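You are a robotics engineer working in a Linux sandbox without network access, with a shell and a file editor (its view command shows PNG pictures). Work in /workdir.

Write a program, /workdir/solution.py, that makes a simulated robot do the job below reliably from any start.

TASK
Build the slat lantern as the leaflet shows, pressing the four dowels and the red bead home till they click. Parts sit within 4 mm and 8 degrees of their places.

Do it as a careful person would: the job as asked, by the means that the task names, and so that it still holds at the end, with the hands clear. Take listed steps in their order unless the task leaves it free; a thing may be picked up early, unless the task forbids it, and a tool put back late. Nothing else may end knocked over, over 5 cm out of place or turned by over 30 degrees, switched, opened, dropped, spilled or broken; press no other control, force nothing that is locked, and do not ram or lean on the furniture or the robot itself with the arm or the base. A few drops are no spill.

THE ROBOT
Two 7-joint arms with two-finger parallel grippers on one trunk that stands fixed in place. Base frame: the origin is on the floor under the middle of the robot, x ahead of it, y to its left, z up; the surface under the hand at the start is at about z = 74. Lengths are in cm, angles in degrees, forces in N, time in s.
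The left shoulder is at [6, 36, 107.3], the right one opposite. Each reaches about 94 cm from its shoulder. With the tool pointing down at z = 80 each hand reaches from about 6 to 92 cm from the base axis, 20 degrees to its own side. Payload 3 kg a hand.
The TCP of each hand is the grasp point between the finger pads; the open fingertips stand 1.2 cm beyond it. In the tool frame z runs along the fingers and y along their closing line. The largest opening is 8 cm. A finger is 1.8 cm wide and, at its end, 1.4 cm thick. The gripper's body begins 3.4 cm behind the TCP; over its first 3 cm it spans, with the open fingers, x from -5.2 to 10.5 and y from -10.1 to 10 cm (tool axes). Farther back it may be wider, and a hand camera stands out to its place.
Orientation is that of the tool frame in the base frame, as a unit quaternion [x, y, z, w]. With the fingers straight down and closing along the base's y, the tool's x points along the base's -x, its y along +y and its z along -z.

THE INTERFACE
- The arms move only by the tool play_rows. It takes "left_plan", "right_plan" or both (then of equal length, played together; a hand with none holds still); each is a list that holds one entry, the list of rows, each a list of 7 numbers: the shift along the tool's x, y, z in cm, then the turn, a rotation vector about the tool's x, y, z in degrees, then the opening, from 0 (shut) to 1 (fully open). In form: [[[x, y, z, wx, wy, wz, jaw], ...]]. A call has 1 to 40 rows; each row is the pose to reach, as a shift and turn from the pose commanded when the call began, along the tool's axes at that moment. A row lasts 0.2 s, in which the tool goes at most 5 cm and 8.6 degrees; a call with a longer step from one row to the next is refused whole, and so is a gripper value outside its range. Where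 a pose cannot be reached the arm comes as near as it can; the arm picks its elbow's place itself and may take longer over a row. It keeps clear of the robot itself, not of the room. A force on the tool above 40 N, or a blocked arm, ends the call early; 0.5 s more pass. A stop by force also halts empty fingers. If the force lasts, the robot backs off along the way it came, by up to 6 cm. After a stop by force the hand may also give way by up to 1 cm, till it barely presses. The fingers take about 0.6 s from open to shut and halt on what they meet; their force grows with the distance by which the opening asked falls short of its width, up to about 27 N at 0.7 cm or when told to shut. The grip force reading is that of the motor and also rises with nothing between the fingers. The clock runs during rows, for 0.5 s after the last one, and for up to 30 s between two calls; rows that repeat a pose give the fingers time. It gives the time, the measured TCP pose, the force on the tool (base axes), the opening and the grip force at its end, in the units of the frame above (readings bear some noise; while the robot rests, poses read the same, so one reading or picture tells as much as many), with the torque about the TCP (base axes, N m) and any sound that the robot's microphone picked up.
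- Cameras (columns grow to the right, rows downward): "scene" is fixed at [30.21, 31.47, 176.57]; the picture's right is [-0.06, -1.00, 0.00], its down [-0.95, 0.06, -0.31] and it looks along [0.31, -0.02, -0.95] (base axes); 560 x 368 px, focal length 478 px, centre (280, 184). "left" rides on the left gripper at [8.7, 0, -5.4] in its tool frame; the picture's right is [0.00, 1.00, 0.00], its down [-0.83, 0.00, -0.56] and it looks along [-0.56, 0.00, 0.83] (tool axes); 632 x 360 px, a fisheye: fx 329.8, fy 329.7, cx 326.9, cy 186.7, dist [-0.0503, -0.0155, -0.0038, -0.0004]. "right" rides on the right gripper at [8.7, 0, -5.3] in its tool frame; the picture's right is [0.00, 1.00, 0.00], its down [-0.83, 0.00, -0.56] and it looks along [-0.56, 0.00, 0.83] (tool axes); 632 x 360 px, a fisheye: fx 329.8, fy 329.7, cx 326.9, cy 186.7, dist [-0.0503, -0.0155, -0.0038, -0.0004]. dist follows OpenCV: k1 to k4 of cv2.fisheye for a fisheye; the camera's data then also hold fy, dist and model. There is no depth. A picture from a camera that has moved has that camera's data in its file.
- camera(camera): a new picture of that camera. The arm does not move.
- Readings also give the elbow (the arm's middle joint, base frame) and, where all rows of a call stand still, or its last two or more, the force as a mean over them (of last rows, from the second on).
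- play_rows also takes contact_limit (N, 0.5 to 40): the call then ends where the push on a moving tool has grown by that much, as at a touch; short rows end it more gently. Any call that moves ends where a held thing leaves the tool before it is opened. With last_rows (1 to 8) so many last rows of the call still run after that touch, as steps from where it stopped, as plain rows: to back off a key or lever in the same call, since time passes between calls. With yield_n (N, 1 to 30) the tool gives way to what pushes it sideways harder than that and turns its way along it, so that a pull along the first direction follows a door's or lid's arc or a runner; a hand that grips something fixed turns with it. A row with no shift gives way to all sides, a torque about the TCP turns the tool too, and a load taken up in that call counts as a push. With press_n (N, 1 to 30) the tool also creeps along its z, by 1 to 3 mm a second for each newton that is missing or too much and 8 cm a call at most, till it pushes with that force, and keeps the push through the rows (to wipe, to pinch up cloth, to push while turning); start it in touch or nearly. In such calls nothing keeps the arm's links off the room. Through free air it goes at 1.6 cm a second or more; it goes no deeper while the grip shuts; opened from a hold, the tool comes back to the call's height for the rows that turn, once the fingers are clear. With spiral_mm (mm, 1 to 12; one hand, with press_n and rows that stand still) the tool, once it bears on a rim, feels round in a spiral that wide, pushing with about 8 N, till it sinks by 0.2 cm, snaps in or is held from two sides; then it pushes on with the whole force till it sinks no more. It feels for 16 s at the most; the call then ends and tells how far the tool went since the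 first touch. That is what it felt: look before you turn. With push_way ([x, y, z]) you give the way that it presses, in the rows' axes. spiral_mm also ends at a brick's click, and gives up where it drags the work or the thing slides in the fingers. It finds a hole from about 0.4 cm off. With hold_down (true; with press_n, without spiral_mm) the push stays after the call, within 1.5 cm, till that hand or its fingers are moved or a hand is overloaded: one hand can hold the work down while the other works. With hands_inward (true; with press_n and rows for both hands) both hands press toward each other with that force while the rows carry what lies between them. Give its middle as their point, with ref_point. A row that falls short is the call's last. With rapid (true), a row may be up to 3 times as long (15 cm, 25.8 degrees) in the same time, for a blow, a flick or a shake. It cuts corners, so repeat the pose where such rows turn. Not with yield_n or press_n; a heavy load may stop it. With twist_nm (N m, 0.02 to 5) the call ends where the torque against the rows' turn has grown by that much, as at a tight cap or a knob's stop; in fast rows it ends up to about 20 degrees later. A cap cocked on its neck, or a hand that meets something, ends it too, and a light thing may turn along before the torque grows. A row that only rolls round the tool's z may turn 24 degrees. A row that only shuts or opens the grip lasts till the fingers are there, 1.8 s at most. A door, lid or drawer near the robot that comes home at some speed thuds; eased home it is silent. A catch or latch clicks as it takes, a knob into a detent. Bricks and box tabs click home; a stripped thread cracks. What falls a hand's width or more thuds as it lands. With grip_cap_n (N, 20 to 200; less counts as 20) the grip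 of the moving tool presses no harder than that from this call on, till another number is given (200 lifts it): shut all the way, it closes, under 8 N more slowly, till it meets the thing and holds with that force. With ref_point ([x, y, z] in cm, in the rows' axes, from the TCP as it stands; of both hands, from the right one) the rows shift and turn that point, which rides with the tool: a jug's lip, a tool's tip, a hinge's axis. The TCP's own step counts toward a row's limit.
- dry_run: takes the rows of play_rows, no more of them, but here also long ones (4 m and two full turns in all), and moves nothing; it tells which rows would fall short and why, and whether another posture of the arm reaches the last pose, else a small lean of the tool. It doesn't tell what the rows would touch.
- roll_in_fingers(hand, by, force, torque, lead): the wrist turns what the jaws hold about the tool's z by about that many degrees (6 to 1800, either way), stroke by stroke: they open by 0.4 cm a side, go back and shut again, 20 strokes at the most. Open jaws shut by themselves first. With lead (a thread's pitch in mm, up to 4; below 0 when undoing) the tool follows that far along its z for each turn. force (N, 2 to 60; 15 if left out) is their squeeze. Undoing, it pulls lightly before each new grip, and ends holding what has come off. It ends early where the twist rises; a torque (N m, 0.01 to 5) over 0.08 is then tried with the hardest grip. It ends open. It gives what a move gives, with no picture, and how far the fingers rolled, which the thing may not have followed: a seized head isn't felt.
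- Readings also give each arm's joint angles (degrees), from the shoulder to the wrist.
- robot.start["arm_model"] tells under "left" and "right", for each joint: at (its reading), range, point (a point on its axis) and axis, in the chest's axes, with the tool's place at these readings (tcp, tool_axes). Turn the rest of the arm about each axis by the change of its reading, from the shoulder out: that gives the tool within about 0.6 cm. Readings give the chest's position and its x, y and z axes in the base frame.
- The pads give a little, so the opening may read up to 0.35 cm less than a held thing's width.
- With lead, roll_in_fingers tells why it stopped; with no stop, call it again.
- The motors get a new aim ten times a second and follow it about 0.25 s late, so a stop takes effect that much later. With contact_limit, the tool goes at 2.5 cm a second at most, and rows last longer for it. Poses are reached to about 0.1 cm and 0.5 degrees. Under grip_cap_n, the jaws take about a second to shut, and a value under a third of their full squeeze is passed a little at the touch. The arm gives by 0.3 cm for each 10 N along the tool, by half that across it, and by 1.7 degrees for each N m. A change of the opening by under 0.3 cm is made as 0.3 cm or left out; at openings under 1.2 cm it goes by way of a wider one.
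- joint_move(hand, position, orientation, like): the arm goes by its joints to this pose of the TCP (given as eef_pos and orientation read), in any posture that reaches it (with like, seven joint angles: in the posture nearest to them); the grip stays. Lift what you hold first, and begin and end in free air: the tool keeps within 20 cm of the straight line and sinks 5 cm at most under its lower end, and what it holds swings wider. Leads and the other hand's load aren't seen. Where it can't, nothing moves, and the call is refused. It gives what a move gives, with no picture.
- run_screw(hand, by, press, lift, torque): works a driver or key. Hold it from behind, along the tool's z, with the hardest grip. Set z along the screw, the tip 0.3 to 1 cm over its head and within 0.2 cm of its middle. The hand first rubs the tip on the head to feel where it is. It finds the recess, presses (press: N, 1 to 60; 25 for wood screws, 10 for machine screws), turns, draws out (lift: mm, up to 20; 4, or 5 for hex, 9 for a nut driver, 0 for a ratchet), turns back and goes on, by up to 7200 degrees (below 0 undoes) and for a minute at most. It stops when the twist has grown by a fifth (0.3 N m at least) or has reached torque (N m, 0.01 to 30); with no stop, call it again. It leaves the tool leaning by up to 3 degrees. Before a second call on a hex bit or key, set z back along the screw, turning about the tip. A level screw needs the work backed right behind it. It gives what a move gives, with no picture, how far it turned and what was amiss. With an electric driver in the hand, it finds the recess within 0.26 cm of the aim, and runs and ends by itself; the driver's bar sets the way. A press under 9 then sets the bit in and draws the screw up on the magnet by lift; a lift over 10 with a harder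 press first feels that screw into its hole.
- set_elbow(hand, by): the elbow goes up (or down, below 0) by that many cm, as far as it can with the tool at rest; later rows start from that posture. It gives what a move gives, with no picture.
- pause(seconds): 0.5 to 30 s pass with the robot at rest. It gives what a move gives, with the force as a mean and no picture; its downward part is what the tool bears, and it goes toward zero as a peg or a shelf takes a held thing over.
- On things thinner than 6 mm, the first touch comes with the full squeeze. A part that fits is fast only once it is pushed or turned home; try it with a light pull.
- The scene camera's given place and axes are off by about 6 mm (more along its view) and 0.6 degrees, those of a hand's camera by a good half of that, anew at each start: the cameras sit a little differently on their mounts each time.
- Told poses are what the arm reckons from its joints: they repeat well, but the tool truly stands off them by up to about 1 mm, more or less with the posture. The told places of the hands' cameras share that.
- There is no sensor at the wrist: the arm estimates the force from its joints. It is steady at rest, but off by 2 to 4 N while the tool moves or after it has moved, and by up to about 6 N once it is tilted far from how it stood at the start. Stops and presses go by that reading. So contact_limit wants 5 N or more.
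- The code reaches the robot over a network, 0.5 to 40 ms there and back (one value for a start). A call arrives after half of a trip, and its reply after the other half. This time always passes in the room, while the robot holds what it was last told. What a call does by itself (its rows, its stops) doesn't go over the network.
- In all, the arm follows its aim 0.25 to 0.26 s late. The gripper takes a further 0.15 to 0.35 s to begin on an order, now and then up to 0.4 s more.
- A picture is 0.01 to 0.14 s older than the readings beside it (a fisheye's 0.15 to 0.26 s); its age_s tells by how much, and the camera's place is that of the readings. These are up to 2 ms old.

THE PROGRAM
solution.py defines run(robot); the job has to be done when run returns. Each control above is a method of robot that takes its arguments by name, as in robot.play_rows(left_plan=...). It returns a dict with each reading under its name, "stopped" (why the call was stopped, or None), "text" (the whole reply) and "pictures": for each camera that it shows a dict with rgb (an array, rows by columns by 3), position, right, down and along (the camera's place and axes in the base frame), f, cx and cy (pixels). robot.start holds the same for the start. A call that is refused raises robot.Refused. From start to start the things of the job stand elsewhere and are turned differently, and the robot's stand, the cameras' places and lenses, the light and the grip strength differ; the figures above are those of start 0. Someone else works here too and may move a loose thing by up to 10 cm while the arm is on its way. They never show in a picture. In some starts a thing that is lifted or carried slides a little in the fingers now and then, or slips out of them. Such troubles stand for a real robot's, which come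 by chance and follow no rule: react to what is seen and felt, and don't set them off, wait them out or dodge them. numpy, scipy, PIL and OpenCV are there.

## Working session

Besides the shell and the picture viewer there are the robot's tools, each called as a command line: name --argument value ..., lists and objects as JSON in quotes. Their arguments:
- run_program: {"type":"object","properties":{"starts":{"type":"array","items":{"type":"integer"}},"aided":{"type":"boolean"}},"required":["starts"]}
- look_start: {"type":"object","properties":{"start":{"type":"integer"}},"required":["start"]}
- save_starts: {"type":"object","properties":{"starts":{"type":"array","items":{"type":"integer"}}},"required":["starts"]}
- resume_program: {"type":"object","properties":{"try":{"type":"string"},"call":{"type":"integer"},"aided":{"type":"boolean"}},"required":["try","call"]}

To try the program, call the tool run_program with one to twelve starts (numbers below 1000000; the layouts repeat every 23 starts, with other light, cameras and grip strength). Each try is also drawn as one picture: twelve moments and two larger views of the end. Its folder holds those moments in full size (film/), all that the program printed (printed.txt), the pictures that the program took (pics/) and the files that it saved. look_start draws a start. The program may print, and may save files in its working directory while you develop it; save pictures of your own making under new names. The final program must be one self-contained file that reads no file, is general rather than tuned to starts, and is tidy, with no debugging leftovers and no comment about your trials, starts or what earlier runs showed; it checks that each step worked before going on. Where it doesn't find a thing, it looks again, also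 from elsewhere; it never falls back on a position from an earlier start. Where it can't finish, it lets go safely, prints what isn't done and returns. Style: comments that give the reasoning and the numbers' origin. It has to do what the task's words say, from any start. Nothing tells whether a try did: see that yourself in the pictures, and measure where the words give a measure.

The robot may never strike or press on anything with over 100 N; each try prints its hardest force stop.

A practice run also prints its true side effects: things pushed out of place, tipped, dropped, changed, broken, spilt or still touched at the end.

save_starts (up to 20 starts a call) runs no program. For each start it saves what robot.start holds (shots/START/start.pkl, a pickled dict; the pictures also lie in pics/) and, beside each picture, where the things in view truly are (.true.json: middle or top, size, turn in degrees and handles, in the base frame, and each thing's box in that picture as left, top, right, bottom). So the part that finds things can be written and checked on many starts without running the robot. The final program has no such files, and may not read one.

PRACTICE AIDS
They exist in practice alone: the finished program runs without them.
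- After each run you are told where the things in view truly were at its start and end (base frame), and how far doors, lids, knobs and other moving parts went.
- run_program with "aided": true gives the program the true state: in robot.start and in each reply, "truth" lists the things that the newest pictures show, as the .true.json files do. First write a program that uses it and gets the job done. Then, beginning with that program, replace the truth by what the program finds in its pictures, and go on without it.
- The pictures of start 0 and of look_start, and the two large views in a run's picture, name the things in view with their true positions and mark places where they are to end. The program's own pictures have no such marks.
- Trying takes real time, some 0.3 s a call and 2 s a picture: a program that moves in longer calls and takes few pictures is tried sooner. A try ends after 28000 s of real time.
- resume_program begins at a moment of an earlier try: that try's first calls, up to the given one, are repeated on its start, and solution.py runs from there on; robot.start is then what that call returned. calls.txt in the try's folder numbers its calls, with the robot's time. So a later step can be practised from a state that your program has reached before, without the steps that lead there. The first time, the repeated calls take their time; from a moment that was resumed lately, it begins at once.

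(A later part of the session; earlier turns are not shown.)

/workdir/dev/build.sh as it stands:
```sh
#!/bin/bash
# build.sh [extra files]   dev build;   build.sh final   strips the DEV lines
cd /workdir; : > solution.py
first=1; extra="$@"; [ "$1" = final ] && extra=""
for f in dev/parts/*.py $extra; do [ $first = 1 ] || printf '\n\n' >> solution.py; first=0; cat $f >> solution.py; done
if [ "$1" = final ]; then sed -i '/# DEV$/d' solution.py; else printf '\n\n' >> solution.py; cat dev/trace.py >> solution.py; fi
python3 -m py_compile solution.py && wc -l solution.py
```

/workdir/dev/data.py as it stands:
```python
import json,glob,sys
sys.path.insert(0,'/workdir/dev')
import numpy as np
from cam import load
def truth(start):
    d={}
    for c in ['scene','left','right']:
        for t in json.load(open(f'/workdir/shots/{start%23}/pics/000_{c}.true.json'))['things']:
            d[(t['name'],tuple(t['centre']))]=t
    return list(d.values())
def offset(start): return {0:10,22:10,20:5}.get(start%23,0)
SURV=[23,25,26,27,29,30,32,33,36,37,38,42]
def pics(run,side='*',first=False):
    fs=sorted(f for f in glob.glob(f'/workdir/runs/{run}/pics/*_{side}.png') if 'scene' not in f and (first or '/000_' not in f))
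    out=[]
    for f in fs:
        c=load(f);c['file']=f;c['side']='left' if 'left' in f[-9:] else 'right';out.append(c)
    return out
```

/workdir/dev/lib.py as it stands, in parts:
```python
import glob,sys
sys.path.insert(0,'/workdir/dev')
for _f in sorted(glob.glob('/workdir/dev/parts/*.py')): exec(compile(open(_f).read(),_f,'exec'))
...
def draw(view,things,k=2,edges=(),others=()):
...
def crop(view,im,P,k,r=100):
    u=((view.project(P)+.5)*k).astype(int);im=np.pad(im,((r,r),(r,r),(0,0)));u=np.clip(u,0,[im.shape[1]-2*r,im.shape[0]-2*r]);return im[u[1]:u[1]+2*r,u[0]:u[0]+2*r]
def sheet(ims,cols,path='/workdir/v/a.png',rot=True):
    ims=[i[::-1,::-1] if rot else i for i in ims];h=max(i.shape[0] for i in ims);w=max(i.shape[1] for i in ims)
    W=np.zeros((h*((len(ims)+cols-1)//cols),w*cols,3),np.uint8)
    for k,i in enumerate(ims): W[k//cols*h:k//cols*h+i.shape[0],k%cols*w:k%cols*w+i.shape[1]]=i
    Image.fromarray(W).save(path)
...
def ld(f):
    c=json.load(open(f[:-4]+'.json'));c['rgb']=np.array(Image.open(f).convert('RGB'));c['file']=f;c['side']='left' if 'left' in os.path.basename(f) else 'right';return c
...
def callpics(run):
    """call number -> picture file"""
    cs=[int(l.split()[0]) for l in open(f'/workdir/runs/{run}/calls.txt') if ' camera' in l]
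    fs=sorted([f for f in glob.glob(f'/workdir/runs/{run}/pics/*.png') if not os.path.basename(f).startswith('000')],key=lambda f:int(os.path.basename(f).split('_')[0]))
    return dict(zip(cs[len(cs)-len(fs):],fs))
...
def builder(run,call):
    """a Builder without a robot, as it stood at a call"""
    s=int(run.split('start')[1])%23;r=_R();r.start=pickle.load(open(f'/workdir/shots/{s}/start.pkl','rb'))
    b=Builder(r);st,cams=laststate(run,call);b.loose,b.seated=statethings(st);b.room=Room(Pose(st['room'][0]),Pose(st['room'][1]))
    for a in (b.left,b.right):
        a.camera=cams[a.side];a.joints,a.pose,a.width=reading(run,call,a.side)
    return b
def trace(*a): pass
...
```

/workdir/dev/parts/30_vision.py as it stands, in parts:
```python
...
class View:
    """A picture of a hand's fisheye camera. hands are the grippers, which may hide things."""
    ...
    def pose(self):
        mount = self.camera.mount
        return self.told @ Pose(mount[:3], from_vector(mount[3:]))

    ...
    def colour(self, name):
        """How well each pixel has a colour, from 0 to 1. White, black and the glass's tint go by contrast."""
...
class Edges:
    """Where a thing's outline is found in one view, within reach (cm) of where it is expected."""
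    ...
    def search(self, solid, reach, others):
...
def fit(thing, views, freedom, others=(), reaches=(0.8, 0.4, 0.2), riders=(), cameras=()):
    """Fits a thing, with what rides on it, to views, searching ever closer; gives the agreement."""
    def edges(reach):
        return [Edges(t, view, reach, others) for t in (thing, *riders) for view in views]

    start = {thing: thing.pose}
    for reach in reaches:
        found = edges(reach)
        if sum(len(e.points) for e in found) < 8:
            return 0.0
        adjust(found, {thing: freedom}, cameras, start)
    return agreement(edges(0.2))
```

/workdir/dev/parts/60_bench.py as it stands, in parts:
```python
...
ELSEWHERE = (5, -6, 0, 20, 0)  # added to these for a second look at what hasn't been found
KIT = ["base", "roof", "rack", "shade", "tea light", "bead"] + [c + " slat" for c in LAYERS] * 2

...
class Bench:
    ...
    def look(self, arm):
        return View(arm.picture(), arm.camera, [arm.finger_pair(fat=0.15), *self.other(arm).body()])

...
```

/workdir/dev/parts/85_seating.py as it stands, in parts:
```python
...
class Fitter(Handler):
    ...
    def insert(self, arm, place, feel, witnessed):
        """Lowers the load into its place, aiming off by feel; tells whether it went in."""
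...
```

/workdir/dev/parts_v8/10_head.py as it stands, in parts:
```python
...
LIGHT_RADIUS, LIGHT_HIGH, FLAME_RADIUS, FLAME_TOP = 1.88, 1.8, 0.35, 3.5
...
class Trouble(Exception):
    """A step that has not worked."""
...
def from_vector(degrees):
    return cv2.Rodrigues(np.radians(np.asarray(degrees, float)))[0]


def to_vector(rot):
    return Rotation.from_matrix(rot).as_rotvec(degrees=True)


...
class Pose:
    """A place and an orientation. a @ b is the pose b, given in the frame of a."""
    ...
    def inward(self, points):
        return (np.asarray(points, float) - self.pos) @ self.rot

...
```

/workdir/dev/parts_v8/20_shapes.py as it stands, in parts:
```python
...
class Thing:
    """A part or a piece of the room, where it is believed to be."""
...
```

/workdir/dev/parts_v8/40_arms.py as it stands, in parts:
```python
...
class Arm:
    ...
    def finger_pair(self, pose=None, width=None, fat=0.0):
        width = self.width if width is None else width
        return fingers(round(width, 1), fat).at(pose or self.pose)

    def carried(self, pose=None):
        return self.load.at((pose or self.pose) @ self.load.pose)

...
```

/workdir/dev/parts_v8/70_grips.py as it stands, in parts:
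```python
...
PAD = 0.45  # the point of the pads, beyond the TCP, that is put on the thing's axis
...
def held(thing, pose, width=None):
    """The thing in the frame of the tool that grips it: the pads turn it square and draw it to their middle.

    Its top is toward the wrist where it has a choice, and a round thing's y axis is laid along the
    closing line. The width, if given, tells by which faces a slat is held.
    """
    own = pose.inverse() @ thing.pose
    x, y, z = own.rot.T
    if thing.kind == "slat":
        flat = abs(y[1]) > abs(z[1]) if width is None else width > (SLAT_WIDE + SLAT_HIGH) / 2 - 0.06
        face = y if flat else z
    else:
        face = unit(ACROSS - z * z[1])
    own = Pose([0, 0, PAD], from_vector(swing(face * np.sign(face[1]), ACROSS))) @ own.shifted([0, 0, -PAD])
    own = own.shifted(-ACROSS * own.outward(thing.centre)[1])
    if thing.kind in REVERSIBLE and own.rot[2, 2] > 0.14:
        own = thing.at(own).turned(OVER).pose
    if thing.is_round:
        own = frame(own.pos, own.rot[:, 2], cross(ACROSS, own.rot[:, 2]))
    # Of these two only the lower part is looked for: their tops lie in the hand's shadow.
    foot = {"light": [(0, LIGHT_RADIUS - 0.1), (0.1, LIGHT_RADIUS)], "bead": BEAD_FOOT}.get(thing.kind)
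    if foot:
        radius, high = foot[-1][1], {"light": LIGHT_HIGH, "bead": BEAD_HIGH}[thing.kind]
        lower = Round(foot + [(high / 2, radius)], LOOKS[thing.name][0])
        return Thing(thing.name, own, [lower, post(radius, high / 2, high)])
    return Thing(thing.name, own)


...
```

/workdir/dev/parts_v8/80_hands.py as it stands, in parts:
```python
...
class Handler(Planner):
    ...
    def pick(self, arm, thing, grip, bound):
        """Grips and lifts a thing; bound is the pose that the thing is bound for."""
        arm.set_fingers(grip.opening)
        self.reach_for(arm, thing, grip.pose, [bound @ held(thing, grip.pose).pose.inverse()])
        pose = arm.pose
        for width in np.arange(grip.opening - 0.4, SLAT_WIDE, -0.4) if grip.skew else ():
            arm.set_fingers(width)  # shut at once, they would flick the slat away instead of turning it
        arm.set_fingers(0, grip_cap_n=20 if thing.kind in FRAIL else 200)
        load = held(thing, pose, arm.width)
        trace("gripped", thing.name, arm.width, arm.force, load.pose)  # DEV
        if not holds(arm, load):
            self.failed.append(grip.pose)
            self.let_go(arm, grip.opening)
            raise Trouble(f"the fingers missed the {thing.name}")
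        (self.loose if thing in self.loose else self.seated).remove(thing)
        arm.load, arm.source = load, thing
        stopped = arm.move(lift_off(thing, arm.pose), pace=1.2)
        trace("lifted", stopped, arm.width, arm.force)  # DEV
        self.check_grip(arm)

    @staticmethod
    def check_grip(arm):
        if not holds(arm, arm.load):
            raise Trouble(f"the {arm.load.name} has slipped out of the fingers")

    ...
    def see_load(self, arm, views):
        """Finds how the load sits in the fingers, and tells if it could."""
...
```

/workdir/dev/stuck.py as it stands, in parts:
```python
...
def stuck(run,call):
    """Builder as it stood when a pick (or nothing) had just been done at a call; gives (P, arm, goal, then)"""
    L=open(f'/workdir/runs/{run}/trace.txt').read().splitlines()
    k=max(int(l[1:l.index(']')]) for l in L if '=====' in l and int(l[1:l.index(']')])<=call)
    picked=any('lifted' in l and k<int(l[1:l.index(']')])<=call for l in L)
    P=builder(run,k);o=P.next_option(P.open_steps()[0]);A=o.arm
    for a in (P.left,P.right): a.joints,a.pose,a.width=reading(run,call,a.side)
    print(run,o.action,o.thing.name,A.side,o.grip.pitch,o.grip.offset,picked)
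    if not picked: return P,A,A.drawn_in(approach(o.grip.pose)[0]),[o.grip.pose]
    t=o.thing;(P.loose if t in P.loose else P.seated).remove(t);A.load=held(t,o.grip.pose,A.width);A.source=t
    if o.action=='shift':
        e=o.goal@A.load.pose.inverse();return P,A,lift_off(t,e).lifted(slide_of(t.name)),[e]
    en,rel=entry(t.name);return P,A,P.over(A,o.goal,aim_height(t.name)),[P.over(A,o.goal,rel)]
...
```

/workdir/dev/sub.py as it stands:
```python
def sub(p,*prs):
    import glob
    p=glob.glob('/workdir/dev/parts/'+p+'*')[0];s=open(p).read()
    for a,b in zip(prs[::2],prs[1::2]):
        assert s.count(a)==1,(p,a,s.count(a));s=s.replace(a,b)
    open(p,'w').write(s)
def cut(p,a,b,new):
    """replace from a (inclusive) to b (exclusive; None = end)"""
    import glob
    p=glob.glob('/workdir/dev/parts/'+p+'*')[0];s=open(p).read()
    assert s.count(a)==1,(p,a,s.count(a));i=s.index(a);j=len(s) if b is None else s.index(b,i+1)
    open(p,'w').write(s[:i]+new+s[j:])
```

View /workdir/v/a.png

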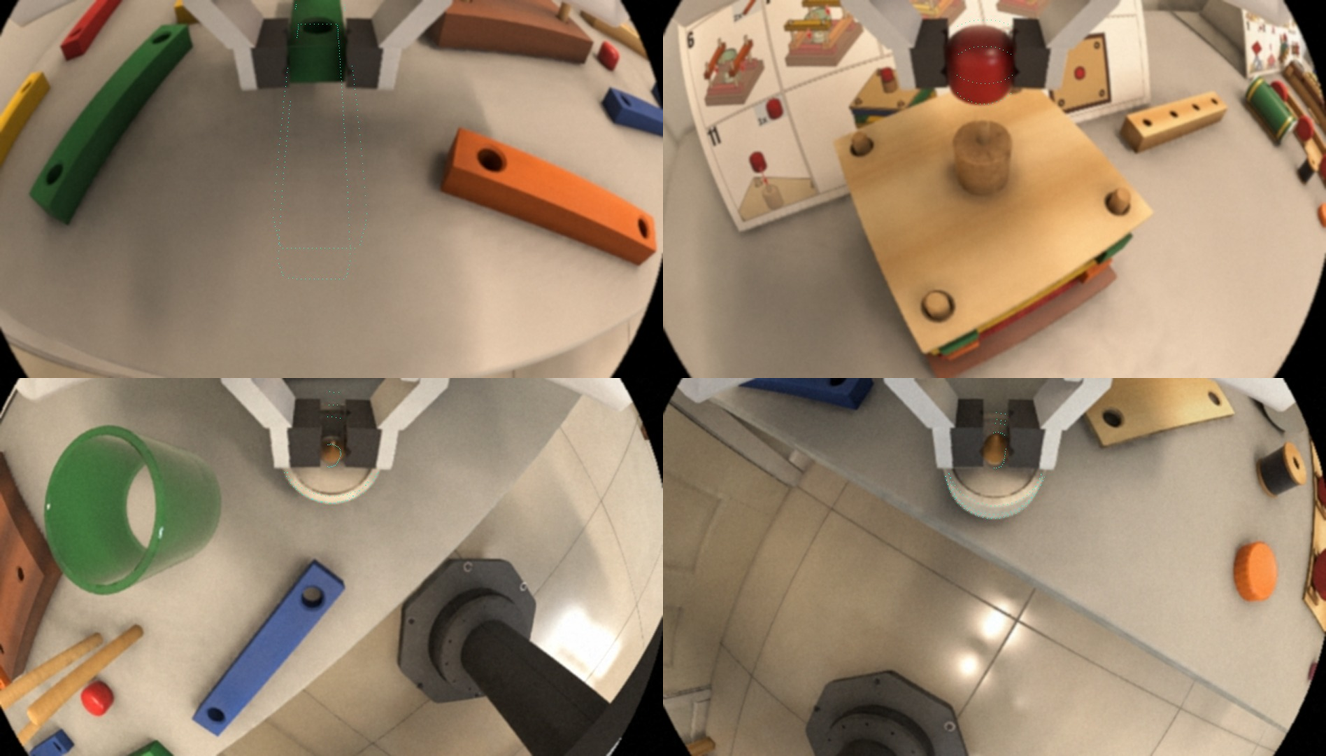

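```bash
cd /workdir/dev && grep "gripped tea\|===== tea" ../runs/030_start138/trace.txt | head -3 | cut -c1-200; cat > /tmp/d2.py <<'EOF'
import sys; sys.path.insert(0,'/workdir/dev')
from lib import *
import re
ims=[]
for run,k,side,name in (('030_start134',437,'left','bead'),('030_start138',77,'right','tea light')):
    b=builder(run,k);A=getattr(b,side)
    l=[l for l in open(f'/workdir/runs/{run}/trace.txt') if 'gripped '+name in l and int(l[1:l.index(']')])<k][-1]
    m=re.search(r'\(([-\d.,]+) r\[(.*?)\]\)',l);p=Pose(eval(m[1]),from_vector(np.array(m[2].split(),float)))
    load=held(Thing(name,A.pose@p),A.pose,A.width);A.load=load
    v=View(ld(callpics(run)[k]),A.camera,[A.finger_pair(fat=.15)])
    t=A.carried();others=[x for x in b.things if x.name!=name]
    E=[Edges(t,v,r,others) for r in(1,.5,.25)]
    print(name,[(e.expected,len(e.points)) for e in E],p.pos,load.pose.pos)
    im=draw(v,[t],4,E[:1]);ims.append(crop(v,im,t.middle,4,250))
    c=cv2.resize((np.clip(v.colour(t.solids[0].colour)/(1 if name=='bead' else 22),0,1)*255).astype(np.uint8),None,fx=4,fy=4)
    ims.append(crop(v,np.dstack([c]*3),t.middle,4,250))
sheet(ims,4)
EOF
python3 /tmp/d2.py
```

```text
[25] ===== tea light : shift dowel left [79.36  5.44 74.4 ] 4 0 2.30 (62.40,21.20,74.00 r[  0.   0. -15.])
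[38] ===== tea light : shift dowel left [79.35  1.45 74.4 ] 12 0 2.30 (60.90,18.20,74.00 r[  0.   0. -15.])
[51] ===== tea light : shift dowel left [79.32 -2.56 74.4 ] 12 0 2.30 (62.40,28.70,74.00 r[ 0.  0. -0.])
bead [(12, 7), (12, 7), (12, 7)] [ 0.02 -0.    1.58] [0.02 0.   1.58]
tea light [(5, 5), (5, 5), (5, 5)] [-2.07 -0.    2.99] [-2.07  0.    2.99]
```

View /workdir/v/a.png

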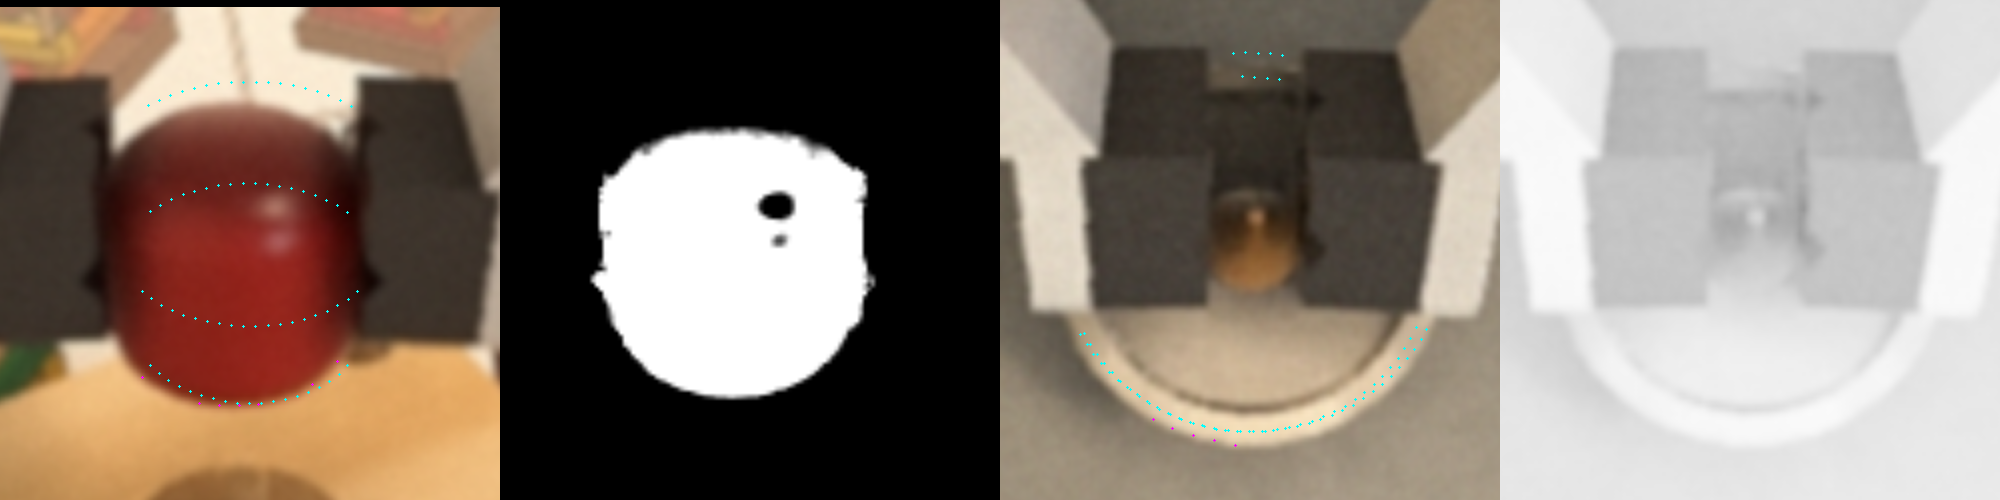

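```bash
cd /workdir && python3 - <<'EOF'
import glob,re,os
from collections import Counter
C=Counter()
for r in sorted(glob.glob('runs/02[4-9]_*')+glob.glob('runs/030_*')):
    no={int(os.path.basename(f)[1:5]) for f in glob.glob(r+'/s*noload*')}
    if not os.path.exists(r+'/trace.txt'): continue
    last=None;first=False
    for l in open(r+'/trace.txt'):
        m=re.match(r'\[(\d+)\] ===== .* : (\w+) (.*?) (left|right) \[(.*?)\] (\S+) (\S+) (\S+)',l)
        if m: last=m;first=True;continue
        m=re.match(r'\[(\d+)\] load (.*?) ([\d.]+) \(',l)
        if m and first and last:
            first=False;k=int(m[1]);key=(last[3].split()[-1],last[6],last[7])
            if key[0]=='slat': C[key,k in no]+=1
            if k in no: print(r,k,last[2],last[3],last[6],last[7])
for k in sorted({k for k,_ in C},key=lambda k:(float(k[2]),float(k[1]))): print(k[1:],C[k,False],C[k,True],end=' | ')
EOF
```

```text
runs/029_start115 77 shift tea light -44 4
runs/030_start134 229 shift green slat 0 0
runs/030_start134 437 build bead 0 0
('-36', '-4.70') 1 0 | ('0', '-4.70') 1 0 | ('0', '-4') 1 0 | ('0', '-3') 4 0 | ('-44', '-2') 1 0 | ('-36', '-2') 2 0 | ('0', '-2') 5 0 | ('44', '-2') 1 0 | ('-44', '-1') 1 0 | ('-4', '-1') 1 0 | ('0', '-1') 6 0 | ('20', '-1') 1 0 | ('-44', '0') 4 0 | ('-12', '0') 1 0 | ('-4', '0') 4 0 | ('0', '0') 343 1 | ('4', '0') 6 0 | ('12', '0') 2 0 | ('20', '0') 3 0 | ('36', '0') 1 0 | ('44', '0') 1 0 | ('-36', '1') 1 0 | ('-20', '1') 1 0 | ('0', '1') 5 0 | ('-44', '2') 2 0 | ('-28', '2') 2 0 | ('-12', '2') 1 0 | ('0', '2') 6 0 | ('4', '2') 2 0 | ('12', '2') 3 0 | ('28', '2') 1 0 | ('-44', '3') 1 0 | ('0', '3') 3 0 | ('-12', '4') 3 0 | ('20', '4') 1 0 | ('4', '4.70') 2 0 | ('12', '4.70') 1 0 | 
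```

```bash
cd /workdir/dev && cat > /tmp/e4.py <<'EOF'
import sys; sys.path.insert(0,'/workdir/dev')
from sub import *
sub('30','if sum(len(e.points) for e in found) < 8:','if sum(len(e.points) for e in found) < 6:')
sub('70','''    # Of these two only the lower part is looked for: their tops lie in the hand's shadow.
''','''    # Of these two only the lower part is looked for: their tops lie in the hand's shadow, unless the
    # tea light hangs by its flame.
''','''    if foot:
''','''    if foot and own.inward([0, 0, PAD])[2] < LIGHT_HIGH + 0.6:
''')
sub('80','''        trace("lifted", stopped, arm.width, arm.force)  # DEV
        self.check_grip(arm)
''','''        trace("lifted", stopped, arm.width, arm.force)  # DEV
        self.check_grip(arm)
        # The opening can't tell where along its length a slat is held, and so how far it sticks out.
        if thing.kind == "slat" and thing.stands and not self.see_load(arm, [self.look(arm)]):
            self.failed.append(grip.pose)
            raise Trouble(f"the {thing.name} isn't held as it should be")
''')
EOF
python3 /tmp/e4.py; sed -i 's/(.030_start134.,437,.left.,.bead.),//' /tmp/d2.py; cat >> /tmp/d2.py <<'EOF'
b.loose=others=[t for t in b.loose if t.name!='tea light'];A.load=load
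def trace(*a): print(*[x.pos if isinstance(x,Pose) else x for x in a])
import lib; lib.trace=trace
print(b.see_load(A,[v]),A.load.pose.pos,to_vector(A.load.pose.rot),to_vector(load.pose.rot))
EOF
python3 /tmp/d2.py; cat plan_all.sh; cd /workdir; dev/build.sh
```

```text
#!/bin/bash
cd /workdir; L="${@:-$(seq 0 22)}"
echo $L | tr ' ' '\n' | OMP_NUM_THREADS=1 xargs -P2 -I{} sh -c 'timeout 900 python3 dev/plan_test.py {} 2>&1 | tail -3 | grep . || echo {} TIMEOUT' | sort -n | sed 's/ddp12 ddp20 ddp28 ddp36/D4/'
2744 solution.pyTraceback (most recent call last):
  File "/tmp/d2.py", line 5, in <module>
    for run,k,side,name in (('030_start138',77,'right','tea light')):
        ^^^^^^^^^^^^^^^
ValueError: too many values to unpack (expected 4)
```

```bash
cd /workdir/dev && sed -i "s/'tea light')):/'tea light'),):/" /tmp/d2.py; python3 /tmp/d2.py; cd ..; (nohup dev/plan_all.sh > /tmp/pa.txt 2>&1 &)
```

```text
tea light [(25, 25), (25, 22), (25, 22)] [-2.07 -0.    2.99] [-2.07  0.    2.99]
load tea light 0.92 [-0.65   0.009 -0.535]
True [-1.972  0.009  3.826] [ -0.033 151.003   0.081] [  0.  136.1  -0. ]
```

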